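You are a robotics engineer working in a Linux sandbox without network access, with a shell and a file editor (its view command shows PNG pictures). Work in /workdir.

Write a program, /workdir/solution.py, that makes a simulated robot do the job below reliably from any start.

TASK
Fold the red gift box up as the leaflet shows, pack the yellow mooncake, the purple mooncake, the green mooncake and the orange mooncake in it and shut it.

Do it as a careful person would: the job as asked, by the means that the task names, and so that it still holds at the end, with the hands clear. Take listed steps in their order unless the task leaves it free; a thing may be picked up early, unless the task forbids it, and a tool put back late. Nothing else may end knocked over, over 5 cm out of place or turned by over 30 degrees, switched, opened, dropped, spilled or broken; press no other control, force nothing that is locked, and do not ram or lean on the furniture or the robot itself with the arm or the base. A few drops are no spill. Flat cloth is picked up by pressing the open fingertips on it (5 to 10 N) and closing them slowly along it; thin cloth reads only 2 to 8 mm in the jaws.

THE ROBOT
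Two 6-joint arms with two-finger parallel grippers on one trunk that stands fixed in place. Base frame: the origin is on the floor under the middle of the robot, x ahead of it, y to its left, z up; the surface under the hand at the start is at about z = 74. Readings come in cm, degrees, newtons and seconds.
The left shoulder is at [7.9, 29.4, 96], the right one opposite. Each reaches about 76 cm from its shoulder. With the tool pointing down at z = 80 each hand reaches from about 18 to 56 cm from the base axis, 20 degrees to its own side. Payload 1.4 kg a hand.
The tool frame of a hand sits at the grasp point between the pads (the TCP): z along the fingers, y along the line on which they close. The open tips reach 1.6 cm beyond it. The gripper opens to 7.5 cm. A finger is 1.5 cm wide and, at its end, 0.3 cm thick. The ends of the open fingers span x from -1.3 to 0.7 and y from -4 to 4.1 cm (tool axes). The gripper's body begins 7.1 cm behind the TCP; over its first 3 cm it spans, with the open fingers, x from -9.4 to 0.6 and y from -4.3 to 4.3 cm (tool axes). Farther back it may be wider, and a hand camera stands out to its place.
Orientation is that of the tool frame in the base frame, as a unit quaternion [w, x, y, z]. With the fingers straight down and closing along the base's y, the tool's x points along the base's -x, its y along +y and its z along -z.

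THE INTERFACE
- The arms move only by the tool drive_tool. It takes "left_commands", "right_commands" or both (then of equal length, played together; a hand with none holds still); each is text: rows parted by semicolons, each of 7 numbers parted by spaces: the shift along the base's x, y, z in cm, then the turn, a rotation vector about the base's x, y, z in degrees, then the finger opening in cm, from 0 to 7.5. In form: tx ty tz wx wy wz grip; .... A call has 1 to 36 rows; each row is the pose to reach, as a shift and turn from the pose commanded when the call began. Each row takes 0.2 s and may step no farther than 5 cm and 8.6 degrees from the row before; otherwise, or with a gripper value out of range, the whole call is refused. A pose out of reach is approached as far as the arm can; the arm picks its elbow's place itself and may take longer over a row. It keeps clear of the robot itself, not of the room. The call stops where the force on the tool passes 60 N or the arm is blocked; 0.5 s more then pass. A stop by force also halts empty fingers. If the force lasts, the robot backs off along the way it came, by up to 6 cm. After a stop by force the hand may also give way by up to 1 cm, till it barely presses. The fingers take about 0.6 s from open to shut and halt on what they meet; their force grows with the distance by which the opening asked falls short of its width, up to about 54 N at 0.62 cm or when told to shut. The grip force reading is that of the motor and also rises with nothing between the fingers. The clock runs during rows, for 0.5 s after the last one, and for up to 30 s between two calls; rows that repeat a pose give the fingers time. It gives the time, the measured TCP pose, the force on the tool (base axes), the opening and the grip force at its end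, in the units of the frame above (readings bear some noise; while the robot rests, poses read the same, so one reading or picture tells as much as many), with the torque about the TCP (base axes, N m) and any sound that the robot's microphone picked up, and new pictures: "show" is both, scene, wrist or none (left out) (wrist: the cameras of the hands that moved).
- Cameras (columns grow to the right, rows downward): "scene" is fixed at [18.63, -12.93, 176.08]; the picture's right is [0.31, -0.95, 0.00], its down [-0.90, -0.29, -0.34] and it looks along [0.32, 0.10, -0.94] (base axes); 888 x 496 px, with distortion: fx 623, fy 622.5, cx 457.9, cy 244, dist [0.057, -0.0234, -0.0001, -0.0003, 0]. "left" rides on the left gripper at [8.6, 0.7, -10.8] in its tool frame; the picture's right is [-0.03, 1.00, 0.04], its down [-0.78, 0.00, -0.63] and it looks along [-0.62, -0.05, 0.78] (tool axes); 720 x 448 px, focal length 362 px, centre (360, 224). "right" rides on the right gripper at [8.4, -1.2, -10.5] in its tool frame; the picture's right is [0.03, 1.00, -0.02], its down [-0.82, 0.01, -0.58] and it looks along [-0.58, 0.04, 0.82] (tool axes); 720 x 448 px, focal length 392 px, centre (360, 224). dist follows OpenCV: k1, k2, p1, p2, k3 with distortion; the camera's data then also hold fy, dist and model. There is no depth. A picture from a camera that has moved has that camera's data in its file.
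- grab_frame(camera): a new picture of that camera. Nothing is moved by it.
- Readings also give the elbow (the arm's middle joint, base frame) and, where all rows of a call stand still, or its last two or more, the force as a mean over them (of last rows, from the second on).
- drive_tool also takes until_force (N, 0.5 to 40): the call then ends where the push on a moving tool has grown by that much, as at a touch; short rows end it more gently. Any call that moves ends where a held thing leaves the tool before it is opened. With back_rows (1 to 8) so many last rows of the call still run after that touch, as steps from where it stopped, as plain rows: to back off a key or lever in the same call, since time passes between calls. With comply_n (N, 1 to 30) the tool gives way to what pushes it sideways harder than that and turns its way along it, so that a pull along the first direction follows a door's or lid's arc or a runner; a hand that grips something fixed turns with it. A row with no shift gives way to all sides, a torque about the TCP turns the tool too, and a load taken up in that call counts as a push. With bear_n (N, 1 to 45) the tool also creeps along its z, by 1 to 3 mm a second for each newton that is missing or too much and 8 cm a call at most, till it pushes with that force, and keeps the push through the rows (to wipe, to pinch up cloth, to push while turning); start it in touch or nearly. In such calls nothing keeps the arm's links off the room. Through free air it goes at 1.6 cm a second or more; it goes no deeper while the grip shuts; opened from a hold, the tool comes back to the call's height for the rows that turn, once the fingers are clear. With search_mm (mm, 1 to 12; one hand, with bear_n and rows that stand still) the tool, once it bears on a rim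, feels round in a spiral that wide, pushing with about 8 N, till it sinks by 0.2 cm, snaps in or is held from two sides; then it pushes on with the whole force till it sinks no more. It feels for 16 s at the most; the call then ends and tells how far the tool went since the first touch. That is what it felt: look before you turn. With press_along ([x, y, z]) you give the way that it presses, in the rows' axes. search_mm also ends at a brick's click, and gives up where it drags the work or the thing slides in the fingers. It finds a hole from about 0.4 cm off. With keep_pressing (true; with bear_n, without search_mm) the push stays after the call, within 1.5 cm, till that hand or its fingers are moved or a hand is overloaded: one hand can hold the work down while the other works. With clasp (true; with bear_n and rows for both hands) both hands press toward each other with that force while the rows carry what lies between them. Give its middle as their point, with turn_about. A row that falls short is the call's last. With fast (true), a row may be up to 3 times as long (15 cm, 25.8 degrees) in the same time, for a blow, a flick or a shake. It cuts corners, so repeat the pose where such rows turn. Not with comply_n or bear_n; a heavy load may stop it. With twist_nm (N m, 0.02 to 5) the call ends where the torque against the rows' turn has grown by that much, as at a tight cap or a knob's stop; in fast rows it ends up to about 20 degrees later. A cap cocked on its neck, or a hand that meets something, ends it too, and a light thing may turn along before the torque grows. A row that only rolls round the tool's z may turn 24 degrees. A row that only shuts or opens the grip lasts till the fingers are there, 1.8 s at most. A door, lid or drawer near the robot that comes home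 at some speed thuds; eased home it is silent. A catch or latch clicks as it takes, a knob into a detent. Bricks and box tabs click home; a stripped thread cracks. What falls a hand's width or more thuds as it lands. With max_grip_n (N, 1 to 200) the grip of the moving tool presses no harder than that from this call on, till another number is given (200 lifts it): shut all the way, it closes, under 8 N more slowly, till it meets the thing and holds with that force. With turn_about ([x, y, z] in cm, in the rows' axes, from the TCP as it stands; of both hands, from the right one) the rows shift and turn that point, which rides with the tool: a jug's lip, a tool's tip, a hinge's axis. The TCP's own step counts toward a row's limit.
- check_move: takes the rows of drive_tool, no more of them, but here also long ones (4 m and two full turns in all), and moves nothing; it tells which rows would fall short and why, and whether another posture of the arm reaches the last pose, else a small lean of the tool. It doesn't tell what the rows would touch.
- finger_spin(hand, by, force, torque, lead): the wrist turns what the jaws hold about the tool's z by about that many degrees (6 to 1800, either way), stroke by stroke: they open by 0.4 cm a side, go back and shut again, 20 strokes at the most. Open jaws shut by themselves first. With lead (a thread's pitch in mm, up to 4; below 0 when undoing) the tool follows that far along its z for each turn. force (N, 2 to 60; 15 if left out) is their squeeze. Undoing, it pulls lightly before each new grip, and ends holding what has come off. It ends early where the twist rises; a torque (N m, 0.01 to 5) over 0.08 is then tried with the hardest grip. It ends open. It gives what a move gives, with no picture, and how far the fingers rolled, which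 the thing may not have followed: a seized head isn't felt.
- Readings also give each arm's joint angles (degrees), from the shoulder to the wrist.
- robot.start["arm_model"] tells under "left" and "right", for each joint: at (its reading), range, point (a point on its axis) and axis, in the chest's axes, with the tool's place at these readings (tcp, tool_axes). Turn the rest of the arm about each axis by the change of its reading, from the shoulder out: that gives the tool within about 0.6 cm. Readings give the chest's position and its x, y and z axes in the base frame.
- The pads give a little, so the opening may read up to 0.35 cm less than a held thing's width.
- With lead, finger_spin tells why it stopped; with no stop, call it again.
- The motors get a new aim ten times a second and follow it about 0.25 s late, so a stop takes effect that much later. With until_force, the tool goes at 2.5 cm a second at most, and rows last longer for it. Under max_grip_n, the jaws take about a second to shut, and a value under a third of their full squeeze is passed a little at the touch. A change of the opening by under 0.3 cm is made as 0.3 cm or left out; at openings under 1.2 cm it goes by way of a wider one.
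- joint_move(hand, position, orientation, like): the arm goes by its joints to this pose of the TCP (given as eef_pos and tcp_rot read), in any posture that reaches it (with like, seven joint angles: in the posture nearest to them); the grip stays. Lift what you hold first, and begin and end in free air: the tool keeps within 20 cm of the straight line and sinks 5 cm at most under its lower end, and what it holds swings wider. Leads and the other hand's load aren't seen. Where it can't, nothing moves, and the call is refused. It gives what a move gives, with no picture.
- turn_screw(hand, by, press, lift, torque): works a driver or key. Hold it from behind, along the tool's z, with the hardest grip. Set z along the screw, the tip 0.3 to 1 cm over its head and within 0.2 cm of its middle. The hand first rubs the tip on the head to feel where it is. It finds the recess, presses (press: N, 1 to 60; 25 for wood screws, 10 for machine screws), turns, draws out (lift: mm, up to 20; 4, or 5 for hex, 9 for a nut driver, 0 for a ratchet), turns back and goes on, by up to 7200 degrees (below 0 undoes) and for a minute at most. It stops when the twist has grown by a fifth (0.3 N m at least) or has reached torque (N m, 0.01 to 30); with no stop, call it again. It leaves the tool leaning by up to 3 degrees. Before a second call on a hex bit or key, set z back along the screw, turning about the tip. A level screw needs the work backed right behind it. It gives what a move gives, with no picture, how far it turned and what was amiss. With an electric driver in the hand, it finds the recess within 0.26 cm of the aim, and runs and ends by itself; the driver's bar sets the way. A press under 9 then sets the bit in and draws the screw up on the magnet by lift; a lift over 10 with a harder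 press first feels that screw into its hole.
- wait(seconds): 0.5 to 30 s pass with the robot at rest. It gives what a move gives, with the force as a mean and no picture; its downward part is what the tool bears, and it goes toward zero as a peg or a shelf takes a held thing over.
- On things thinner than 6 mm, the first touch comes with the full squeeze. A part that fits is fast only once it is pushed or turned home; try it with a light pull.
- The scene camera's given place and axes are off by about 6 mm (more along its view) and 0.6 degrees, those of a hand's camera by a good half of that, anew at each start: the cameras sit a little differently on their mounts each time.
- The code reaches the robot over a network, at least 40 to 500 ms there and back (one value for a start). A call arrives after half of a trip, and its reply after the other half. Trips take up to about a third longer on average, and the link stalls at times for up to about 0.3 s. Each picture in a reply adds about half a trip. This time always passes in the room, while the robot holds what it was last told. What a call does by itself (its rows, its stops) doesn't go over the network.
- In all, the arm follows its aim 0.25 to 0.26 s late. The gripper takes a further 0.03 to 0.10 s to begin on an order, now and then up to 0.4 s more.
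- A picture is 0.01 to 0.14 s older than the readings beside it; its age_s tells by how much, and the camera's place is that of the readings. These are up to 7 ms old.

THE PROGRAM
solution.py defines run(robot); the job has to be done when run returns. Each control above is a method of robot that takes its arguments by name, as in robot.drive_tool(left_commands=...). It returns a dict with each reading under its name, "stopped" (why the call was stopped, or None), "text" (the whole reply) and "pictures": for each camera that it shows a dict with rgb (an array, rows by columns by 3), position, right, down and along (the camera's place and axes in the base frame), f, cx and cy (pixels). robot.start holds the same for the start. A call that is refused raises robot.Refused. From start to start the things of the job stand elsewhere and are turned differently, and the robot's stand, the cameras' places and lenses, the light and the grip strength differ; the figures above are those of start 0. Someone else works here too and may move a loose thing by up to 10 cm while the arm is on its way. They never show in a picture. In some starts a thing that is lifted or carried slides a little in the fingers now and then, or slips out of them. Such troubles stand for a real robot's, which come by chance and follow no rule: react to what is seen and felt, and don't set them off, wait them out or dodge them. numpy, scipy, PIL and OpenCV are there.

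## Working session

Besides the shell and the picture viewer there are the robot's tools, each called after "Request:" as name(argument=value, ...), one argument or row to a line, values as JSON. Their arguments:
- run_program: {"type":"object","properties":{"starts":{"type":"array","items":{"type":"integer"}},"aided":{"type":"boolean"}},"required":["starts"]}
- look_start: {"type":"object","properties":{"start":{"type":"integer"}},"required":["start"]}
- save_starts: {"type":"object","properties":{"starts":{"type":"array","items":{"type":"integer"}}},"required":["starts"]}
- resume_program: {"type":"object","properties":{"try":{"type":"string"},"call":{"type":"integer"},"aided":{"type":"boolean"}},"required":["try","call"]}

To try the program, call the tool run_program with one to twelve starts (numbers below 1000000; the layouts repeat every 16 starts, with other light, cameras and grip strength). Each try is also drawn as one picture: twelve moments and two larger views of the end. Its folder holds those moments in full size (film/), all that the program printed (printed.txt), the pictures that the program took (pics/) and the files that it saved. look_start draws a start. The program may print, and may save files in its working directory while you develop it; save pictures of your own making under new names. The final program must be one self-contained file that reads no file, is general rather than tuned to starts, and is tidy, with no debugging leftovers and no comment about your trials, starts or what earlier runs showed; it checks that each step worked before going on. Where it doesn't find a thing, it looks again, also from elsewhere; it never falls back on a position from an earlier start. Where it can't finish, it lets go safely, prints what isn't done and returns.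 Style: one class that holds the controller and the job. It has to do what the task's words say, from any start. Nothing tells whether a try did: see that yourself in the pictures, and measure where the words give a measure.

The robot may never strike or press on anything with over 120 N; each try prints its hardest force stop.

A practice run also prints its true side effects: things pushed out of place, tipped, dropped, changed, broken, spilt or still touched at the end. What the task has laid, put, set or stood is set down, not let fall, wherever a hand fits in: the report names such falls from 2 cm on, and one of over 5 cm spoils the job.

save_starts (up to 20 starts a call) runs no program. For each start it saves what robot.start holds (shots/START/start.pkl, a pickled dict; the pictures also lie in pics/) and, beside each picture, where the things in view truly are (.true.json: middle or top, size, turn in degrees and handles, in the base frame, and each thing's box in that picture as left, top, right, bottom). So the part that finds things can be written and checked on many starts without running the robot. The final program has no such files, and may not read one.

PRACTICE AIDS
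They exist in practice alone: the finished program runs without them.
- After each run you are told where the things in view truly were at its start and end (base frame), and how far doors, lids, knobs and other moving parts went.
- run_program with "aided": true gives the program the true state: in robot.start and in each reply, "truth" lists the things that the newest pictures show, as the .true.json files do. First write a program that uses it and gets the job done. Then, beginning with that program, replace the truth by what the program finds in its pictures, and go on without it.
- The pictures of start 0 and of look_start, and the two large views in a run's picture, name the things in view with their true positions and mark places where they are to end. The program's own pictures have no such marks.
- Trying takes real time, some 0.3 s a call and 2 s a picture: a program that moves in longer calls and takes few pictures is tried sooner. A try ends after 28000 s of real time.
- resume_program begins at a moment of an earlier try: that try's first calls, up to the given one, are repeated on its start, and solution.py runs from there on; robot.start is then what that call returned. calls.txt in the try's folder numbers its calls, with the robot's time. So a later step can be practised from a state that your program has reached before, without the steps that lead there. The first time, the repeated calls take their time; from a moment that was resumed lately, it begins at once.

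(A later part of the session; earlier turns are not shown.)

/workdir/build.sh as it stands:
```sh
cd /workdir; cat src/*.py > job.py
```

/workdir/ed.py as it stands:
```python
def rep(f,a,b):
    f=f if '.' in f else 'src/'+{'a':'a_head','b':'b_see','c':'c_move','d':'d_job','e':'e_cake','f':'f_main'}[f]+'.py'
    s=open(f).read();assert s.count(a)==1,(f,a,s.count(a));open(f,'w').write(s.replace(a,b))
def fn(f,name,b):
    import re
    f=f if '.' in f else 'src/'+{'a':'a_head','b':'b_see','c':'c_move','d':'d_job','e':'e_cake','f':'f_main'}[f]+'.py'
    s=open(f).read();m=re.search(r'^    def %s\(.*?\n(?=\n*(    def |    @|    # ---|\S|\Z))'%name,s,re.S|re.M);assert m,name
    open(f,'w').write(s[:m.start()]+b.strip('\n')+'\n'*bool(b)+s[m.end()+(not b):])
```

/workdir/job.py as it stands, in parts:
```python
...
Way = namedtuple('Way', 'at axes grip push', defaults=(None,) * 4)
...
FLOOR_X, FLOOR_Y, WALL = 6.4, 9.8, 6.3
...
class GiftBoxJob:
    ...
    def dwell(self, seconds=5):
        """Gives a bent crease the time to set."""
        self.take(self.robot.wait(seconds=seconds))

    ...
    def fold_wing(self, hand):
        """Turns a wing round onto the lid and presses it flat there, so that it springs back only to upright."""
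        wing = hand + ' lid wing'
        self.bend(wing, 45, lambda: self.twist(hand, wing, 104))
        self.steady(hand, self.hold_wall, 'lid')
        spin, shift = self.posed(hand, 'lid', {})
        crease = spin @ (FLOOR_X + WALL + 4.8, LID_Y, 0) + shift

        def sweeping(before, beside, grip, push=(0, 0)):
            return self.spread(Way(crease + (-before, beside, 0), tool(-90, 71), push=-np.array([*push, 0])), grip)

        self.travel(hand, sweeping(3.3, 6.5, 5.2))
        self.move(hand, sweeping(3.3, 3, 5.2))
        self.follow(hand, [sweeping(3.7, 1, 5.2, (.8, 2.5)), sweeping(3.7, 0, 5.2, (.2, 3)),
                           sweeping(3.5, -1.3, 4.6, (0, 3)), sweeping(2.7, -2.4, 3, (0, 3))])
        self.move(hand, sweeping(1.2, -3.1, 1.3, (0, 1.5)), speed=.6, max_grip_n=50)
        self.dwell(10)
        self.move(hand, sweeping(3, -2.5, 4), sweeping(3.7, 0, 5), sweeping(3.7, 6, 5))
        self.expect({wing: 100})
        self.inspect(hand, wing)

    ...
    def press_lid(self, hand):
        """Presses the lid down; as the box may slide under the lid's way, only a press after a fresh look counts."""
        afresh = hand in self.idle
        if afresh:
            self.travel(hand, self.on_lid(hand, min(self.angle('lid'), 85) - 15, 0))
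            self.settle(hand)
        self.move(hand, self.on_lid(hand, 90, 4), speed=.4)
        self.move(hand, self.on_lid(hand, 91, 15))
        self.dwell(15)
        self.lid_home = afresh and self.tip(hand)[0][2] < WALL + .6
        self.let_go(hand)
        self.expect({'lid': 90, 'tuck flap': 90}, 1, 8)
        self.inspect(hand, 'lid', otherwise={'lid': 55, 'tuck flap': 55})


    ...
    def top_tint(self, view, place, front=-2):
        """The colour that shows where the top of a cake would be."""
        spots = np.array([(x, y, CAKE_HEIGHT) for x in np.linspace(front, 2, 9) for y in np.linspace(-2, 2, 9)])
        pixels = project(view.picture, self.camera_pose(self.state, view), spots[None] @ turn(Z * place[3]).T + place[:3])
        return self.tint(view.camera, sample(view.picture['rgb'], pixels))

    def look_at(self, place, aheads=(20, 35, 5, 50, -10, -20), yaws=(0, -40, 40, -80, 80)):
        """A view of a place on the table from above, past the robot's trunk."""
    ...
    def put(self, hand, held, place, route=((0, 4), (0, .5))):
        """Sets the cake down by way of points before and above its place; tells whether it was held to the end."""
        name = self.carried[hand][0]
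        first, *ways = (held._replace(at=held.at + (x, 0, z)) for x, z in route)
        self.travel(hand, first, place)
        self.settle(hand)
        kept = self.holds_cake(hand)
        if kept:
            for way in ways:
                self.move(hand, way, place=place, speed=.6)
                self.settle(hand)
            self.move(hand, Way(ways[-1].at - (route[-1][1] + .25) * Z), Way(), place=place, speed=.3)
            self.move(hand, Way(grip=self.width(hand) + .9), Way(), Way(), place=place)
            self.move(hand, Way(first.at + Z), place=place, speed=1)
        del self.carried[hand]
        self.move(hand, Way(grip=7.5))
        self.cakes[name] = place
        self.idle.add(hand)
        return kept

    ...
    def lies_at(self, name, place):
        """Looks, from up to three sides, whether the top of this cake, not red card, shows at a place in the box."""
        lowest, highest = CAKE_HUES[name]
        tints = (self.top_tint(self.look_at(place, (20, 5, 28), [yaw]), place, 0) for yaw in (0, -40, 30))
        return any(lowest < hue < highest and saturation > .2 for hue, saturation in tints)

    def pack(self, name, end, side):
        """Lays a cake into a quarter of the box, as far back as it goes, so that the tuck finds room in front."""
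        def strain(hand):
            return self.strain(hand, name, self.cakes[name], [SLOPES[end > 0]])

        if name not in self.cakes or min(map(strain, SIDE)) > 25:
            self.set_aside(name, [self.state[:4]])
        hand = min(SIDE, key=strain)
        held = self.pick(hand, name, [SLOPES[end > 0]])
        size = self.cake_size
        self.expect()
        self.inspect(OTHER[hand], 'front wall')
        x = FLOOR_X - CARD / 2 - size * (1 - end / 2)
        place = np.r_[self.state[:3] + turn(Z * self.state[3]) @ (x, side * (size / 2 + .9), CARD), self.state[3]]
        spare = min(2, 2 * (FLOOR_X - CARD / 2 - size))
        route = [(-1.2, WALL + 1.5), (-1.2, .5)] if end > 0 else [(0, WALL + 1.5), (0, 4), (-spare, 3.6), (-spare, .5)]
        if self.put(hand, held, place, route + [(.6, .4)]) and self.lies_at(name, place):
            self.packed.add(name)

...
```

```bash
cd /workdir; cat > e3.py <<'E'
from ed import *
rep('e',"""        route = [(-1.2, WALL + 1.5), (-1.2, .5)] if end > 0 else [(0, WALL + 1.5), (0, 4), (-spare, 3.6), (-spare, .5)]
        if self.put(hand, held, place, route + [(.6, .4)]) and self.lies_at(name, place):""",
"""        # The cake is moved back well above the floor, as it would drag the light box along.
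        route = [(-1.2, WALL + 1.5), (-1.2, 1.2)] if end > 0 else [(0, WALL + 1.5), (0, 4), (-spare, 3.6), (-spare, .9)]
        if self.put(hand, held, place, route + [(.6, route[-1][1])]) and self.lies_at(name, place):""")
rep('e',"Way(ways[-1].at - (route[-1][1] + .25) * Z), Way()","Way(ways[-1].at - (.15, 0, route[-1][1] + .25)), Way()")
rep('e',"""        tints = (self.top_tint(self.look_at(place, (20, 5, 28), [yaw]), place, 0) for yaw in (0, -40, 30))
""","""        views = (self.look_at(place, (20, 5, 28), [yaw]) for yaw in (0, -40, 30))
        tints = (self.top_tint(view, place, front) for view in views for front in (0, -3))
""")
rep('d','''"""Presses the lid down; as the box may slide under the lid's way, only a press after a fresh look counts."""''','''"""Presses the lid down; as the box may slide while it is shut, only a press after a fresh look counts."""''')
rep('d','self.dwell(15)','self.dwell(10)')
E
PYTHONPATH=. python3 e3.py; sh build.sh; cp job.py solution.py; python3 -c "import job"; python3 -m pyflakes solution.py 2>/dev/null; diff solution.py solution_168.py | grep '^<' | cut -c1-150; python3 off.py | sed -n '1p;20p' | cut -c1-160; cp solution.py solution_170.py; rm -rf src_170; cp -r src src_170
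```

```text
<         self.levelled = self.lid_home = False
<         """Presses the lid down; as the box may slide while it is shut, only a press after a fresh look counts."""
<         afresh = hand in self.idle
<         if afresh:
<             self.travel(hand, self.on_lid(hand, min(self.angle('lid'), 85) - 15, 0))
<             self.settle(hand)
<         self.lid_home = afresh and self.tip(hand)[0][2] < WALL + .6
<         self.expect({'lid': 90, 'tuck flap': 90}, 1, 8)
<             self.move(hand, Way(ways[-1].at - (.15, 0, route[-1][1] + .25)), Way(), place=place, speed=.3)
<         views = (self.look_at(place, (20, 5, 28), [yaw]) for yaw in (0, -40, 30))
<         tints = (self.top_tint(view, place, front) for view in views for front in (0, -3))
<         # The cake is moved back well above the floor, as it would drag the light box along.
<         route = [(-1.2, WALL + 1.5), (-1.2, 1.2)] if end > 0 else [(0, WALL + 1.5), (0, 4), (-spare, 3.6), (-spare, .9)]
<         if self.put(hand, held, place, route + [(.6, route[-1][1])]) and self.lies_at(name, place):
<     def level_cakes(self):
<         """Draws the fingertips forward just over the cakes, so that one that leans on its neighbour slips down flat."""
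<         way = Way(np.array([3.8, 0, CARD + CAKE_HEIGHT + 1.3]), tool(0, 46), 7)
<         hand = max(SIDE, key=lambda hand: self.room(hand, way._replace(at=way.at + 2 * Z), self.things(), 3.5))
<         self.expect(slide=1)
<         self.inspect(hand, 'front wall')
<         self.travel(hand, way._replace(at=way.at + (-1.5, 0, 4.5)))
<         self.settle(hand)
<         self.move(hand, Way(way.at + 2 * Z), way, speed=.6)
<         self.settle(hand)
<         self.move(hand, Way(way.at - 4.8 * X, tool(0, 28)), Way(), speed=.3)
<         self.move(hand, Way(way.at + (-4, 0, 5)), speed=1)
<         self.idle.add(hand)
<         self.levelled = True
< 
<         self.until('lay the mooncakes flat', lambda: self.levelled, self.level_cakes)
150_start102 tr l [ 2.3 -0.   8.5] c2.5 t10.4 | le l [ 3.8 -0.   4. ] c0.9 t12.2 | le l [-1. -0.  4.] c1.0 t10.2
158_start211 tr r [-5.4 -1.  10.3] c3.6 t8.0 | pr r [-6.1 -1.   6.8] c0.7 t12.8 | pr r [-6.1 -1.   6.6] c0.5 t12.8 | le r [-6.1  0.  14.4] c0.5 t12.8 True
```

Request:
run_program(
  starts=[336,337,338,339,340,341,342,343,344,345,346,347],
)

```text
start 336: the program ran to its end; ended at 1520 s after 919 calls; force stops 0; side effects: none; picture: runs/170_start336/film.png
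truly, at the start (base frame, cm): red gift box middle [41.1, 4.8, 74.2], turned -88.0 degrees; yellow mooncake middle [48.2, 31.4, 75.2], turned -49.0 degrees; red gift box inside top [41.5, 4.8, 74.3], turned -88.0 degrees; purple mooncake middle [59.1, -26.0, 75.2], turned -62.0 degrees; green mooncake middle [50.6, 41.9, 75.2], turned 158.0 degrees; orange mooncake middle [30.7, -20.9, 75.2], turned 83.0 degrees; red gift box right front ear middle [32.0, -7.8, 74.2], turned to -0.0 degrees (shut 90.0, open 0.0); red gift box right outer wall middle [41.5, -8.2, 74.2], turned to 0.0 degrees (shut 90.0, open 0.0); red gift box right wall top middle [41.6, -11.7, 74.2], turned to 0.0 degrees (shut 90.0, open 0.0); red gift box right inner wall middle [41.7, -15.1, 74.2], turned to 0.0 degrees (shut 90.0, open 0.0); red gift box front wall middle [31.6, 4.5, 74.2], turned to 0.0 degrees (shut 90.0, open 0.0); red gift box left front ear middle [31.3, 16.9, 74.2], turned to -0.0 degrees (shut 90.0, open 0.0); red gift box left wall top middle [40.6, 21.3, 74.2], turned to 0.0 degrees (shut 90.0, open 0.0); red gift box left inner wall middle [40.5, 24.7, 74.2], turned to 0.0 degrees (shut 90.0, open 0.0); red gift box left outer wall middle [40.7, 17.8, 74.2], turned to 0.0 degrees (shut 90.0, open 0.0); red gift box right back ear middle [50.9, -7.3, 74.2], turned to 0.0 degrees (shut 90.0, open 0.0)
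truly, at the end (base frame, cm): red gift box middle [45.1, 2.3, 74.2], turned -89.0 degrees; yellow mooncake middle [43.2, 5.8, 75.5], turned -88.0 degrees; red gift box inside top [45.5, 2.3, 74.3], turned -89.0 degrees; purple mooncake middle [48.7, -1.1, 75.5], turned -89.0 degrees; green mooncake middle [48.5, 5.8, 75.5], turned 91.0 degrees; orange mooncake middle [43.3, -1.2, 75.5], turned 1.0 degrees; red gift box left wall top middle [44.9, 11.8, 80.5], turned to 93.7 degrees (shut 90.0, open 0.0); red gift box left front ear middle [41.3, 11.7, 77.2], turned to 89.6 degrees (shut 90.0, open 0.0); red gift box left outer wall middle [44.9, 12.1, 77.4], turned to 89.6 degrees (shut 90.0, open 0.0); red gift box left inner wall middle [44.9, 11.4, 77.3], turned to 85.6 degrees (shut 90.0, open 0.0); red gift box left lid wing middle [45.0, 10.7, 77.9], turned to 97.8 degrees (shut 90.0, open 0.0); red gift box right wall top middle [45.2, -7.2, 80.5], turned to 91.9 degrees (shut 90.0, open 0.0); red gift box right outer wall middle [45.2, -7.6, 77.4], turned to 89.6 degrees (shut 90.0, open 0.0); red gift box right inner wall middle [45.2, -6.8, 77.4], turned to 87.4 degrees (shut 90.0, open 0.0); red gift box right lid wing middle [45.2, -6.1, 77.9], turned to 97.5 degrees (shut 90.0, open 0.0); red gift box front wall middle [38.6, 2.2, 77.3], turned to 89.4 degrees (shut 90.0, open 0.0)
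truly, parts that move: red gift box right front ear turns from 90 (shut) to 0 (open) degrees: -0 at the start, -2.5 to 151.9 on the way, 89.6 at the end; red gift box right outer wall turns from 90 (shut) to 0 (open) degrees: 0 at the start, -0.1 to 90.5 on the way, 89.6 at the end; red gift box right wall top turns from 90 (shut) to 0 (open) degrees: 0 at the start, -1 to 95 on the way, 91.9 at the end; red gift box right inner wall turns from 90 (shut) to 0 (open) degrees: 0 at the start, -0.4 to 139.4 on the way, 87.4 at the end; red gift box front wall turns from 90 (shut) to 0 (open) degrees: 0 at the start, -0.8 to 135.8 on the way, 89.4 at the end; red gift box left front ear turns from 90 (shut) to 0 (open) degrees: -0 at the start, -1.7 to 146 on the way, 89.6 at the end; red gift box left wall top turns from 90 (shut) to 0 (open) degrees: 0 at the start, -0.1 to 95 on the way, 93.7 at the end; red gift box left inner wall turns from 90 (shut) to 0 (open) degrees: 0 at the start, -0.2 to 128.8 on the way, 85.6 at the end

start 337: the program ran to its end; ended at 1668 s after 946 calls; force stops 0; side effects: none; picture: runs/170_start337/film.png
truly, at the start (base frame, cm): red gift box middle [30.5, -1.2, 73.3], turned -144.0 degrees; yellow mooncake middle [48.1, -42.2, 74.3], turned -24.0 degrees; red gift box inside top [30.7, -1.5, 73.5], turned -144.0 degrees; purple mooncake middle [36.5, 33.5, 74.3], turned 79.0 degrees; green mooncake middle [40.3, -34.8, 74.3], turned 64.0 degrees; orange mooncake middle [59.5, 36.4, 74.3], turned -41.0 degrees; red gift box back wall middle [36.2, -8.9, 73.3], turned to -0.0 degrees (shut 90.0, open 0.0); red gift box right back ear middle [26.1, -16.1, 73.3], turned to 0.0 degrees (shut 90.0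, open 0.0); red gift box right outer wall middle [20.0, -8.9, 73.3], turned to 0.0 degrees (shut 90.0, open 0.0); red gift box right lid wing middle [32.9, -23.1, 73.3], turned to 0.0 degrees (shut 90.0, open 0.0); red gift box lid middle [41.7, -16.5, 73.3], turned to -0.0 degrees (shut 90.0, open 0.0); red gift box right wall top middle [17.2, -10.9, 73.3], turned to 0.0 degrees (shut 90.0, open 0.0); red gift box left front ear middle [34.9, 13.7, 73.3], turned to -0.0 degrees (shut 90.0, open 0.0); red gift box right inner wall middle [14.4, -13.0, 73.3], turned to 0.0 degrees (shut 90.0, open 0.0); red gift box front wall middle [24.9, 6.5, 73.3], turned to 0.0 degrees (shut 90.0, open 0.0); red gift box left back ear middle [46.0, -1.5, 73.3], turned to 0.0 degrees (shut 90.0, open 0.0)
truly, at the end (base frame, cm): red gift box left wall top middle [44.2, 12.9, 79.6], turned to 94.1 degrees (shut 90.0, open 0.0); red gift box left outer wall middle [44.2, 13.3, 76.5], turned to 89.6 degrees (shut 90.0, open 0.0); red gift box left inner wall middle [44.3, 12.5, 76.5], turned to 85.3 degrees (shut 90.0, open 0.0); red gift box left lid wing middle [44.4, 11.8, 77.1], turned to 98.5 degrees (shut 90.0, open 0.0); red gift box right wall top middle [46.3, -6.0, 79.7], turned to 86.5 degrees (shut 90.0, open 0.0); red gift box right outer wall middle [46.4, -6.3, 76.5], turned to 89.6 degrees (shut 90.0, open 0.0); red gift box right inner wall middle [46.3, -5.6, 76.6], turned to 92.8 degrees (shut 90.0, open 0.0); red gift box lid middle [45.4, 3.5, 79.4], turned to 91.5 degrees (shut 90.0, open 0.0); red gift box right lid wing middle [46.3, -4.9, 77.1], turned to 97.3 degrees (shut 90.0, open 0.0); red gift box front wall middle [38.9, 2.7, 76.5], turned to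 89.4 degrees (shut 90.0, open 0.0); red gift box tuck flap middle [39.2, 2.8, 76.4], turned to 88.1 degrees (shut 90.0, open 0.0); red gift box back wall middle [51.6, 4.2, 76.5], turned to 90.6 degrees (shut 90.0, open 0.0)
truly, parts that move: red gift box back wall turns from 90 (shut) to 0 (open) degrees: -0 at the start, -0.4 to 112.8 on the way, 90.6 at the end; red gift box right back ear turns from 90 (shut) to 0 (open) degrees: 0 at the start, 0 to 150.3 on the way, 89.6 at the end; red gift box right outer wall turns from 90 (shut) to 0 (open) degrees: 0 at the start, -0.1 to 91.8 on the way, 89.6 at the end; red gift box right lid wing turns from 90 (shut) to 0 (open) degrees: 0 at the start, -1.8 to 163.1 on the way, 97.3 at the end; red gift box lid turns from 90 (shut) to 0 (open) degrees: -0 at the start, -2.7 to 91.5 on the way, 91.5 at the end; red gift box right wall top turns from 90 (shut) to 0 (open) degrees: 0 at the start, 0 to 90.1 on the way, 86.5 at the end; red gift box left front ear turns from 90 (shut) to 0 (open) degrees: -0 at the start, -3.4 to 160.1 on the way, 89.6 at the end; red gift box right inner wall turns from 90 (shut) to 0 (open) degrees: 0 at the start, -0.5 to 128 on the way, 92.8 at the end

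start 338: the program ran to its end; ended at 1762 s after 947 calls; force stops 0; side effects: none; picture: runs/170_start338/film.png
truly, at the start (base frame, cm): red gift box middle [31.3, 3.1, 75.1], turned -77.0 degrees; yellow mooncake middle [47.7, -17.3, 76.1], turned -56.0 degrees; red gift box inside top [31.7, 3.2, 75.2], turned -77.0 degrees; purple mooncake middle [26.5, 32.5, 76.1], turned -9.0 degrees; green mooncake middle [37.4, -28.9, 76.1], turned -58.0 degrees; orange mooncake middle [45.0, 39.2, 76.1], turned -109.0 degrees; red gift box left back ear middle [37.7, 17.3, 75.1], turned to 0.0 degrees (shut 90.0, open 0.0); red gift box right outer wall middle [34.2, -9.6, 75.1], turned to 0.0 degrees (shut 90.0, open 0.0); red gift box right wall top middle [34.9, -13.0, 75.1], turned to 0.0 degrees (shut 90.0, open 0.0); red gift box right front ear middle [24.8, -11.0, 75.1], turned to -0.0 degrees (shut 90.0, open 0.0); red gift box right inner wall middle [35.7, -16.3, 75.1], turned to 0.0 degrees (shut 90.0, open 0.0); red gift box left outer wall middle [28.4, 15.8, 75.1], turned to 0.0 degrees (shut 90.0, open 0.0); red gift box left wall top middle [27.6, 19.2, 75.1], turned to 0.0 degrees (shut 90.0, open 0.0); red gift box left inner wall middle [26.8, 22.5, 75.1], turned to 0.0 degrees (shut 90.0, open 0.0); red gift box left lid wing middle [47.4, 18.1, 75.1], turned to 0.0 degrees (shut 90.0, open 0.0); red gift box right back ear middle [43.2, -6.8, 75.1], turned to 0.0 degrees (shut 90.0, open 0.0)
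truly, at the end (base frame, cm): yellow mooncake middle [50.3, -5.8, 76.4], turned -93.0 degrees; red gift box inside top [47.5, -2.0, 75.2], turned -93.0 degrees; purple mooncake middle [45.0, 1.7, 76.4], turned -93.0 degrees; green mooncake middle [44.5, -5.4, 76.4], turned -94.0 degrees; orange mooncake middle [50.7, 1.5, 76.4], turned 177.0 degrees; red gift box right wall top middle [46.6, -11.5, 81.4], turned to 90.6 degrees (shut 90.0, open 0.0); red gift box right outer wall middle [46.6, -11.8, 78.2], turned to 89.6 degrees (shut 90.0, open 0.0); red gift box right inner wall middle [46.6, -11.1, 78.3], turned to 88.8 degrees (shut 90.0, open 0.0); red gift box right lid wing middle [46.7, -10.4, 78.8], turned to 97.4 degrees (shut 90.0, open 0.0); red gift box left wall top middle [47.7, 7.5, 81.3], turned to 93.6 degrees (shut 90.0, open 0.0); red gift box right back ear middle [50.1, -11.7, 78.0], turned to 89.6 degrees (shut 90.0, open 0.0); red gift box left outer wall middle [47.7, 7.9, 78.2], turned to 89.6 degrees (shut 90.0, open 0.0); red gift box left inner wall middle [47.7, 7.2, 78.2], turned to 85.7 degrees (shut 90.0, open 0.0); red gift box left lid wing middle [47.6, 6.3, 78.8], turned to 99.1 degrees (shut 90.0, open 0.0); red gift box front wall middle [40.7, -1.6, 78.2], turned to 89.4 degrees (shut 90.0, open 0.0); red gift box lid middle [47.2, -2.0, 81.1], turned to 91.4 degrees (shut 90.0, open 0.0)
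truly, parts that move: red gift box left back ear turns from 90 (shut) to 0 (open) degrees: 0 at the start, 0 to 154.7 on the way, 89.9 at the end; red gift box right outer wall turns from 90 (shut) to 0 (open) degrees: 0 at the start, -0.1 to 91.1 on the way, 89.6 at the end; red gift box right wall top turns from 90 (shut) to 0 (open) degrees: 0 at the start, -0.1 to 94.2 on the way, 90.6 at the end; red gift box right front ear turns from 90 (shut) to 0 (open) degrees: -0 at the start, -1.9 to 151.5 on the way, 89.6 at the end; red gift box right inner wall turns from 90 (shut) to 0 (open) degrees: 0 at the start, 0 to 130.8 on the way, 88.8 at the end; red gift box left outer wall turns from 90 (shut) to 0 (open) degrees: 0 at the start, -0.1 to 90.5 on the way, 89.6 at the end; red gift box left wall top turns from 90 (shut) to 0 (open) degrees: 0 at the start, -0.2 to 94.9 on the way, 93.6 at the end; red gift box left inner wall turns from 90 (shut) to 0 (open) degrees: 0 at the start, 0 to 140.1 on the way, 85.7 at the end

start 339: the program ran to its end; ended at 110 s after 81 calls; force stops 0; side effects: none; picture: runs/170_start339/film.png
truly, at the start (base frame, cm): red gift box middle [41.1, -5.2, 75.0], turned -87.0 degrees; yellow mooncake middle [69.1, 21.0, 76.2], turned -87.0 degrees; red gift box inside top [41.5, -5.2, 75.2], turned -87.0 degrees; purple mooncake middle [35.0, -37.3, 76.2], turned 88.0 degrees; green mooncake middle [35.6, 38.4, 76.2], turned 167.0 degrees; orange mooncake middle [59.6, -29.0, 76.2], turned 36.0 degrees; red gift box left front ear middle [30.9, 6.6, 75.0], turned to -0.0 degrees (shut 90.0, open 0.0); red gift box left wall top middle [40.1, 11.3, 75.0], turned to 0.0 degrees (shut 90.0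, open 0.0); red gift box left outer wall middle [40.3, 7.8, 75.0], turned to 0.0 degrees (shut 90.0, open 0.0); red gift box left inner wall middle [39.9, 14.7, 75.0], turned to 0.0 degrees (shut 90.0, open 0.0); red gift box right front ear middle [32.4, -18.1, 75.0], turned to -0.0 degrees (shut 90.0, open 0.0); red gift box front wall middle [31.6, -5.7, 75.0], turned to 0.0 degrees (shut 90.0, open 0.0); red gift box right outer wall middle [41.9, -18.2, 75.0], turned to 0.0 degrees (shut 90.0, open 0.0); red gift box right wall top middle [42.1, -21.6, 75.0], turned to 0.0 degrees (shut 90.0, open 0.0); red gift box left back ear middle [49.8, 7.7, 75.0], turned to 0.0 degrees (shut 90.0, open 0.0); red gift box right inner wall middle [42.3, -25.1, 75.0], turned to 0.0 degrees (shut 90.0, open 0.0)
truly, at the end (base frame, cm): red gift box middle [41.1, -5.2, 75.0], turned -87.0 degrees; yellow mooncake middle [69.1, 21.0, 76.2], turned -87.0 degrees; red gift box inside top [41.5, -5.2, 75.2], turned -87.0 degrees; purple mooncake middle [35.0, -37.3, 76.2], turned 88.0 degrees; green mooncake middle [35.6, 38.4, 76.2], turned 167.0 degrees; orange mooncake middle [59.6, -29.0, 76.2], turned 36.0 degrees; red gift box right inner wall middle [42.3, -25.1, 75.0], turned to 0.0 degrees (shut 90.0, open 0.0); red gift box right front ear middle [32.4, -18.1, 75.0], turned to -0.0 degrees (shut 90.0, open 0.0); red gift box right wall top middle [42.1, -21.6, 75.0], turned to 0.0 degrees (shut 90.0, open 0.0); red gift box right outer wall middle [41.9, -18.2, 75.0], turned to 0.0 degrees (shut 90.0, open 0.0); red gift box left inner wall middle [39.9, 14.7, 75.0], turned to 0.0 degrees (shut 90.0, open 0.0); red gift box left wall top middle [40.1, 11.3, 75.0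], turned to 0.0 degrees (shut 90.0, open 0.0); red gift box right back ear middle [51.2, -17.0, 75.0], turned to 0.0 degrees (shut 90.0, open 0.0); red gift box left front ear middle [30.9, 6.6, 75.0], turned to -0.0 degrees (shut 90.0, open 0.0); red gift box front wall middle [31.6, -5.7, 75.0], turned to 0.0 degrees (shut 90.0, open 0.0); red gift box left outer wall middle [40.3, 7.8, 75.0], turned to 0.0 degrees (shut 90.0, open 0.0)
truly, parts that move: red gift box left front ear turns from 90 (shut) to 0 (open) degrees: -0 at the start, -0 to -0 on the way, -0 at the end; red gift box left wall top turns from 90 (shut) to 0 (open) degrees: 0 at the start, 0 to 0 on the way, 0 at the end; red gift box left outer wall turns from 90 (shut) to 0 (open) degrees: 0 at the start, 0 to 0 on the way, 0 at the end; red gift box left inner wall turns from 90 (shut) to 0 (open) degrees: 0 at the start, 0 to 0 on the way, 0 at the end; red gift box right front ear turns from 90 (shut) to 0 (open) degrees: -0 at the start, -0 to -0 on the way, -0 at the end; red gift box front wall turns from 90 (shut) to 0 (open) degrees: 0 at the start, 0 to 0 on the way, 0 at the end; red gift box right outer wall turns from 90 (shut) to 0 (open) degrees: 0 at the start, 0 to 0 on the way, 0 at the end; red gift box right wall top turns from 90 (shut) to 0 (open) degrees: 0 at the start, 0 to 0 on the way, 0 at the end
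Stopped, as the green mooncake is not to be found. Not done: find the mooncakes and make room; stand the front and back walls up; turn the ears in; roll the side walls over; pack the mooncakes; fold the wings and the tuck; shut the lid.

start 340: the program ran to its end; ended at 2054 s after 988 calls; force stops 0; side effects: none; picture: runs/170_start340/film.png
truly, at the start (base frame, cm): red gift box middle [37.2, 1.9, 73.3], turned -87.0 degrees; yellow mooncake middle [52.5, 18.7, 74.3], turned -144.0 degrees; red gift box inside top [37.6, 1.9, 73.4], turned -87.0 degrees; purple mooncake middle [40.0, -32.6, 74.3], turned 38.0 degrees; green mooncake middle [28.5, -21.5, 74.3], turned 18.0 degrees; orange mooncake middle [44.8, 35.9, 74.3], turned -119.0 degrees; red gift box left wall top middle [36.5, 18.3, 73.3], turned to 0.0 degrees (shut 90.0, open 0.0); red gift box left inner wall middle [36.3, 21.8, 73.3], turned to 0.0 degrees (shut 90.0, open 0.0); red gift box left outer wall middle [36.6, 14.9, 73.3], turned to 0.0 degrees (shut 90.0, open 0.0); red gift box left front ear middle [27.3, 13.8, 73.3], turned to -0.0 degrees (shut 90.0, open 0.0); red gift box left back ear middle [46.1, 14.7, 73.3], turned to 0.0 degrees (shut 90.0, open 0.0); red gift box right front ear middle [28.4, -10.9, 73.3], turned to -0.0 degrees (shut 90.0, open 0.0); red gift box right outer wall middle [37.8, -11.1, 73.3], turned to 0.0 degrees (shut 90.0, open 0.0); red gift box right wall top middle [38.0, -14.6, 73.3], turned to 0.0 degrees (shut 90.0, open 0.0); red gift box right inner wall middle [38.2, -18.0, 73.3], turned to 0.0 degrees (shut 90.0, open 0.0); red gift box front wall middle [27.7, 1.4, 73.3], turned to 0.0 degrees (shut 90.0,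 open 0.0)
truly, at the end (base frame, cm): red gift box middle [44.2, 1.3, 73.3], turned -89.0 degrees; red gift box left wall top middle [44.1, 10.8, 79.6], turned to 89.9 degrees (shut 90.0, open 0.0); red gift box left outer wall middle [44.1, 11.1, 76.4], turned to 89.6 degrees (shut 90.0, open 0.0); red gift box right wall top middle [44.3, -8.3, 79.5], turned to 93.7 degrees (shut 90.0, open 0.0); red gift box left inner wall middle [44.1, 10.4, 76.5], turned to 89.4 degrees (shut 90.0, open 0.0); red gift box left lid wing middle [44.1, 9.6, 77.0], turned to 98.1 degrees (shut 90.0, open 0.0); red gift box right outer wall middle [44.3, -8.6, 76.4], turned to 89.6 degrees (shut 90.0, open 0.0); red gift box right inner wall middle [44.3, -7.9, 76.4], turned to 85.6 degrees (shut 90.0, open 0.0); red gift box right lid wing middle [44.3, -7.2, 77.0], turned to 95.8 degrees (shut 90.0, open 0.0); red gift box lid middle [44.3, 1.3, 79.3], turned to 91.5 degrees (shut 90.0, open 0.0); red gift box front wall middle [37.8, 1.2, 76.4], turned to 89.4 degrees (shut 90.0, open 0.0); red gift box tuck flap middle [38.1, 1.2, 76.3], turned to 88.1 degrees (shut 90.0, open 0.0); red gift box back wall middle [50.6, 1.4, 76.4], turned to 90.6 degrees (shut 90.0, open 0.0)
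truly, parts that move: red gift box left wall top turns from 90 (shut) to 0 (open) degrees: 0 at the start, -0.2 to 94.9 on the way, 89.9 at the end; red gift box left inner wall turns from 90 (shut) to 0 (open) degrees: 0 at the start, 0 to 130.2 on the way, 89.4 at the end; red gift box left outer wall turns from 90 (shut) to 0 (open) degrees: 0 at the start, -0.1 to 91 on the way, 89.6 at the end; red gift box left front ear turns from 90 (shut) to 0 (open) degrees: -0 at the start, -1.7 to 146.7 on the way, 89.6 at the end; red gift box left back ear turns from 90 (shut) to 0 (open) degrees: 0 at the start, 0 to 151.4 on the way, 89.6 at the end; red gift box right front ear turns from 90 (shut) to 0 (open) degrees: -0 at the start, -2.9 to 149.8 on the way, 89.6 at the end; red gift box right outer wall turns from 90 (shut) to 0 (open) degrees: 0 at the start, -0.1 to 90.5 on the way, 89.6 at the end; red gift box right wall top turns from 90 (shut) to 0 (open) degrees: 0 at the start, -0.1 to 95 on the way, 93.7 at the end

start 341: the program ran to its end; ended at 1672 s after 900 calls; force stops 0; side effects: none; picture: runs/170_start341/film.png
truly, at the start (base frame, cm): red gift box middle [32.4, -5.8, 75.0], turned -108.0 degrees; yellow mooncake middle [38.5, 33.1, 76.0], turned -167.0 degrees; red gift box inside top [32.7, -5.9, 75.1], turned -108.0 degrees; purple mooncake middle [34.0, -49.9, 76.0], turned 70.0 degrees; green mooncake middle [47.4, -32.9, 76.0], turned -75.0 degrees; orange mooncake middle [50.1, 15.8, 76.0], turned 141.0 degrees; red gift box left front ear middle [27.2, 8.9, 75.0], turned to -0.0 degrees (shut 90.0, open 0.0); red gift box right back ear middle [37.5, -20.5, 75.0], turned to 0.0 degrees (shut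 90.0, open 0.0); red gift box right inner wall middle [26.2, -24.7, 75.0], turned to 0.0 degrees (shut 90.0, open 0.0); red gift box front wall middle [23.3, -2.9, 75.0], turned to 0.0 degrees (shut 90.0, open 0.0); red gift box left outer wall middle [36.4, 6.5, 75.0], turned to 0.0 degrees (shut 90.0, open 0.0); red gift box right wall top middle [27.2, -21.5, 75.0], turned to 0.0 degrees (shut 90.0, open 0.0); red gift box left wall top middle [37.5, 9.9, 75.0], turned to 0.0 degrees (shut 90.0, open 0.0); red gift box right outer wall middle [28.3, -18.2, 75.0], turned to 0.0 degrees (shut 90.0, open 0.0); red gift box right lid wing middle [47.1, -22.2, 75.0], turned to 0.0 degrees (shut 90.0, open 0.0); red gift box left inner wall middle [38.5, 13.1, 75.0], turned to 0.0 degrees (shut 90.0, open 0.0)
truly, at the end (base frame, cm): red gift box middle [46.7, 1.0, 75.0], turned -92.0 degrees; red gift box left wall top middle [47.0, 10.5, 81.3], turned to 85.7 degrees (shut 90.0, open 0.0); red gift box right wall top middle [46.4, -8.5, 81.2], turned to 93.6 degrees (shut 90.0, open 0.0); red gift box left outer wall middle [47.0, 10.8, 78.1], turned to 89.6 degrees (shut 90.0, open 0.0); red gift box left inner wall middle [46.9, 10.1, 78.2], turned to 93.6 degrees (shut 90.0, open 0.0); red gift box left lid wing middle [47.0, 9.4, 78.7], turned to 96.3 degrees (shut 90.0, open 0.0); red gift box right outer wall middle [46.4, -8.9, 78.1], turned to 89.6 degrees (shut 90.0, open 0.0); red gift box right inner wall middle [46.4, -8.1, 78.1], turned to 85.7 degrees (shut 90.0, open 0.0); red gift box right lid wing middle [46.5, -7.4, 78.7], turned to 97.3 degrees (shut 90.0, open 0.0); red gift box front wall middle [40.3, 1.2, 78.1], turned to 89.4 degrees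 (shut 90.0, open 0.0); red gift box tuck flap middle [40.6, 1.2, 78.0], turned to 88.1 degrees (shut 90.0, open 0.0); red gift box lid middle [46.8, 1.0, 81.0], turned to 91.5 degrees (shut 90.0, open 0.0); red gift box back wall middle [53.1, 0.8, 78.1], turned to 90.6 degrees (shut 90.0, open 0.0)
truly, parts that move: red gift box left front ear turns from 90 (shut) to 0 (open) degrees: -0 at the start, -2.6 to 145.6 on the way, 89.6 at the end; red gift box right back ear turns from 90 (shut) to 0 (open) degrees: 0 at the start, 0 to 148.8 on the way, 89.6 at the end; red gift box right inner wall turns from 90 (shut) to 0 (open) degrees: 0 at the start, 0 to 140.4 on the way, 85.7 at the end; red gift box front wall turns from 90 (shut) to 0 (open) degrees: 0 at the start, -1 to 136.5 on the way, 89.4 at the end; red gift box left outer wall turns from 90 (shut) to 0 (open) degrees: 0 at the start, -0.1 to 91.3 on the way, 89.6 at the end; red gift box right wall top turns from 90 (shut) to 0 (open) degrees: 0 at the start, -0.2 to 95 on the way, 93.6 at the end; red gift box left wall top turns from 90 (shut) to 0 (open) degrees: 0 at the start, -0.2 to 90.8 on the way, 85.7 at the end; red gift box right outer wall turns from 90 (shut) to 0 (open) degrees: 0 at the start, -0.1 to 90.5 on the way, 89.6 at the end

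start 342: the program ran to its end; ended at 2010 s after 1001 calls; force stops 0; side effects: none; picture: runs/170_start342/film.png
truly, at the start (base frame, cm): red gift box middle [45.2, 13.5, 73.2], turned -53.0 degrees; yellow mooncake middle [69.6, -20.7, 74.2], turned 40.0 degrees; red gift box inside top [45.5, 13.8, 73.4], turned -53.0 degrees; purple mooncake middle [53.0, 46.9, 74.2], turned -135.0 degrees; green mooncake middle [58.6, -10.8, 74.2], turned 88.0 degrees; orange mooncake middle [39.5, 40.7, 74.2], turned -163.0 degrees; red gift box left wall top middle [35.2, 26.6, 73.2], turned to 0.0 degrees (shut 90.0, open 0.0); red gift box left outer wall middle [37.3, 23.8, 73.2], turned to 0.0 degrees (shut 90.0, open 0.0); red gift box left front ear middle [30.2, 17.6, 73.2], turned to -0.0 degrees (shut 90.0, open 0.0); red gift box left inner wall middle [33.1, 29.3, 73.2], turned to 0.0 degrees (shut 90.0, open 0.0); red gift box left back ear middle [45.2, 29.1, 73.2], turned to 0.0 degrees (shut 90.0, open 0.0); red gift box front wall middle [37.6, 7.7, 73.2], turned to 0.0 degrees (shut 90.0, open 0.0); red gift box back wall middle [52.8, 19.4, 73.2], turned to -0.0 degrees (shut 90.0, open 0.0); red gift box left lid wing middle [53.6, 33.9, 73.2], turned to 0.0 degrees (shut 90.0, open 0.0); red gift box right front ear middle [45.2, -2.0, 73.2], turned to -0.0 degrees (shut 90.0, open 0.0); red gift box lid middle [60.2, 25.1, 73.2], turned to -0.0 degrees (shut 90.0, open 0.0)
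truly, at the end (base frame, cm): red gift box middle [46.9, 0.2, 73.2], turned -89.0 degrees; red gift box right wall top middle [47.1, -9.3, 79.5], turned to 93.8 degrees (shut 90.0, open 0.0); red gift box left wall top middle [46.7, 9.7, 79.5], turned to 87.8 degrees (shut 90.0, open 0.0); red gift box right outer wall middle [47.1, -9.7, 76.4], turned to 89.6 degrees (shut 90.0, open 0.0); red gift box left outer wall middle [46.7, 10.0, 76.4], turned to 89.6 degrees (shut 90.0, open 0.0); red gift box right inner wall middle [47.1, -9.0, 76.4], turned to 85.5 degrees (shut 90.0, open 0.0); red gift box right lid wing middle [47.1, -8.4, 76.9], turned to 93.2 degrees (shut 90.0, open 0.0); red gift box left inner wall middle [46.7, 9.3, 76.5], turned to 91.6 degrees (shut 90.0, open 0.0); red gift box left lid wing middle [46.7, 8.6, 77.0], turned to 96.5 degrees (shut 90.0, open 0.0); red gift box front wall middle [40.5, 0.0, 76.4], turned to 89.6 degrees (shut 90.0, open 0.0); red gift box tuck flap middle [40.8, 0.1, 76.3], turned to 88.1 degrees (shut 90.0, open 0.0); red gift box lid middle [47.0, 0.2, 79.3], turned to 91.5 degrees (shut 90.0, open 0.0)
truly, parts that move: red gift box left wall top turns from 90 (shut) to 0 (open) degrees: 0 at the start, 0 to 93 on the way, 87.8 at the end; red gift box left outer wall turns from 90 (shut) to 0 (open) degrees: 0 at the start, -1 to 91.3 on the way, 89.6 at the end; red gift box left front ear turns from 90 (shut) to 0 (open) degrees: -0 at the start, -2.7 to 151.3 on the way, 89.6 at the end; red gift box left inner wall turns from 90 (shut) to 0 (open) degrees: 0 at the start, -0.2 to 131.8 on the way, 91.6 at the end; red gift box left back ear turns from 90 (shut) to 0 (open) degrees: 0 at the start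, 0 to 148.4 on the way, 89.6 at the end; red gift box front wall turns from 90 (shut) to 0 (open) degrees: 0 at the start, 0 to 136.6 on the way, 89.6 at the end; red gift box back wall turns from 90 (shut) to 0 (open) degrees: -0 at the start, -0 to 119.5 on the way, 90.6 at the end; red gift box left lid wing turns from 90 (shut) to 0 (open) degrees: 0 at the start, -0.8 to 161.8 on the way, 96.5 at the end

start 343: the program ran to its end; ended at 1756 s after 1038 calls; force stops 0; side effects: none; picture: runs/170_start343/film.png
truly, at the start (base frame, cm): red gift box middle [41.7, 15.5, 75.0], turned -70.0 degrees; yellow mooncake middle [61.6, 51.1, 76.0], turned 44.0 degrees; red gift box inside top [42.0, 15.7, 75.2], turned -70.0 degrees; purple mooncake middle [50.2, -21.0, 76.0], turned -5.0 degrees; green mooncake middle [70.4, 4.7, 76.0], turned -14.0 degrees; orange mooncake middle [49.6, 43.8, 76.0], turned 20.0 degrees; red gift box left inner wall middle [34.7, 34.2, 75.0], turned to 0.0 degrees (shut 90.0, open 0.0); red gift box left wall top middle [35.9, 31.0, 75.0], turned to 0.0 degrees (shut 90.0, open 0.0); red gift box left outer wall middle [37.1, 27.7, 75.0], turned to 0.0 degrees (shut 90.0, open 0.0); red gift box left front ear middle [28.5, 23.8, 75.0], turned to -0.0 degrees (shut 90.0, open 0.0); red gift box left back ear middle [46.2, 30.4, 75.0], turned to 0.0 degrees (shut 90.0, open 0.0); red gift box front wall middle [32.7, 12.2, 75.0], turned to 0.0 degrees (shut 90.0, open 0.0); red gift box left lid wing middle [55.7, 32.6, 75.0], turned to 0.0 degrees (shut 90.0, open 0.0); red gift box back wall middle [50.6, 18.9, 75.0], turned to -0.0 degrees (shut 90.0, open 0.0); red gift box lid middle [59.4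, 22.2, 75.0], turned to -0.0 degrees (shut 90.0, open 0.0); red gift box right outer wall middle [46.2, 3.4, 75.0], turned to 0.0 degrees (shut 90.0, open 0.0)
truly, at the end (base frame, cm): red gift box middle [44.7, -0.5, 75.0], turned -87.0 degrees; red gift box right wall top middle [45.2, -10.0, 81.3], turned to 93.3 degrees (shut 90.0, open 0.0); red gift box left wall top middle [44.2, 9.0, 81.3], turned to 88.4 degrees (shut 90.0, open 0.0); red gift box right outer wall middle [45.2, -10.3, 78.2], turned to 89.6 degrees (shut 90.0, open 0.0); red gift box right inner wall middle [45.2, -9.6, 78.2], turned to 86.1 degrees (shut 90.0, open 0.0); red gift box right lid wing middle [45.2, -9.0, 78.7], turned to 95.1 degrees (shut 90.0, open 0.0); red gift box left outer wall middle [44.2, 9.4, 78.2], turned to 89.6 degrees (shut 90.0, open 0.0); red gift box left inner wall middle [44.2, 8.6, 78.2], turned to 91.0 degrees (shut 90.0, open 0.0); red gift box left lid wing middle [44.3, 7.8, 78.8], turned to 99.2 degrees (shut 90.0, open 0.0); red gift box front wall middle [38.3, -0.8, 78.1], turned to 89.4 degrees (shut 90.0, open 0.0); red gift box tuck flap middle [38.6, -0.8, 78.0], turned to 88.1 degrees (shut 90.0, open 0.0); red gift box lid middle [44.8, -0.5, 81.1], turned to 91.5 degrees (shut 90.0, open 0.0); red gift box back wall middle [51.1, -0.2, 78.2], turned to 90.6 degrees (shut 90.0, open 0.0)
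truly, parts that move: red gift box left inner wall turns from 90 (shut) to 0 (open) degrees: 0 at the start, -0.1 to 128.9 on the way, 91 at the end; red gift box left wall top turns from 90 (shut) to 0 (open) degrees: 0 at the start, 0 to 91.9 on the way, 88.4 at the end; red gift box left outer wall turns from 90 (shut) to 0 (open) degrees: 0 at the start, -0.1 to 92.7 on the way, 89.6 at the end; red gift box left front ear turns from 90 (shut) to 0 (open) degrees: -0 at the start, -1.4 to 148.1 on the way, 89.6 at the end; red gift box left back ear turns from 90 (shut) to 0 (open) degrees: 0 at the start, 0 to 150.7 on the way, 89.6 at the end; red gift box front wall turns from 90 (shut) to 0 (open) degrees: 0 at the start, 0 to 135.4 on the way, 89.4 at the end; red gift box left lid wing turns from 90 (shut) to 0 (open) degrees: 0 at the start, -3 to 167.2 on the way, 99.2 at the end; red gift box back wall turns from 90 (shut) to 0 (open) degrees: -0 at the start, -0.1 to 108.1 on the way, 90.6 at the end

start 344: the program ran to its end; ended at 2149 s after 1152 calls; force stops 0; side effects: none; picture: runs/170_start344/film.png
truly, at the start (base frame, cm): red gift box middle [23.3, -22.5, 73.8], turned -130.0 degrees; yellow mooncake middle [29.8, 1.9, 74.9], turned -100.0 degrees; red gift box inside top [23.6, -22.7, 74.0], turned -130.0 degrees; purple mooncake middle [9.1, -51.0, 74.9], turned -94.0 degrees; green mooncake middle [49.8, -13.6, 74.9], turned 99.0 degrees; orange mooncake middle [4.3, -59.7, 74.9], turned 1.0 degrees; red gift box right lid wing middle [30.7, -43.3, 73.8], turned to 0.0 degrees (shut 90.0, open 0.0); red gift box left front ear middle [24.1, -7.0, 73.8], turned to -0.0 degrees (shut 90.0, open 0.0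); red gift box left outer wall middle [31.7, -12.6, 73.8], turned to 0.0 degrees (shut 90.0, open 0.0); red gift box left wall top middle [33.9, -9.9, 73.8], turned to 0.0 degrees (shut 90.0, open 0.0); red gift box left inner wall middle [36.2, -7.3, 73.8], turned to 0.0 degrees (shut 90.0, open 0.0); red gift box lid middle [37.7, -34.7, 73.8], turned to -0.0 degrees (shut 90.0, open 0.0); red gift box right back ear middle [22.5, -38.0, 73.8], turned to 0.0 degrees (shut 90.0, open 0.0); red gift box tuck flap middle [44.6, -40.6, 73.8], turned to -0.0 degrees (shut 90.0, open 0.0); red gift box front wall middle [16.0, -16.3, 73.8], turned to 0.0 degrees (shut 90.0, open 0.0); leaflet middle [54.4, -49.0, 86.9], turned -127.0 degrees
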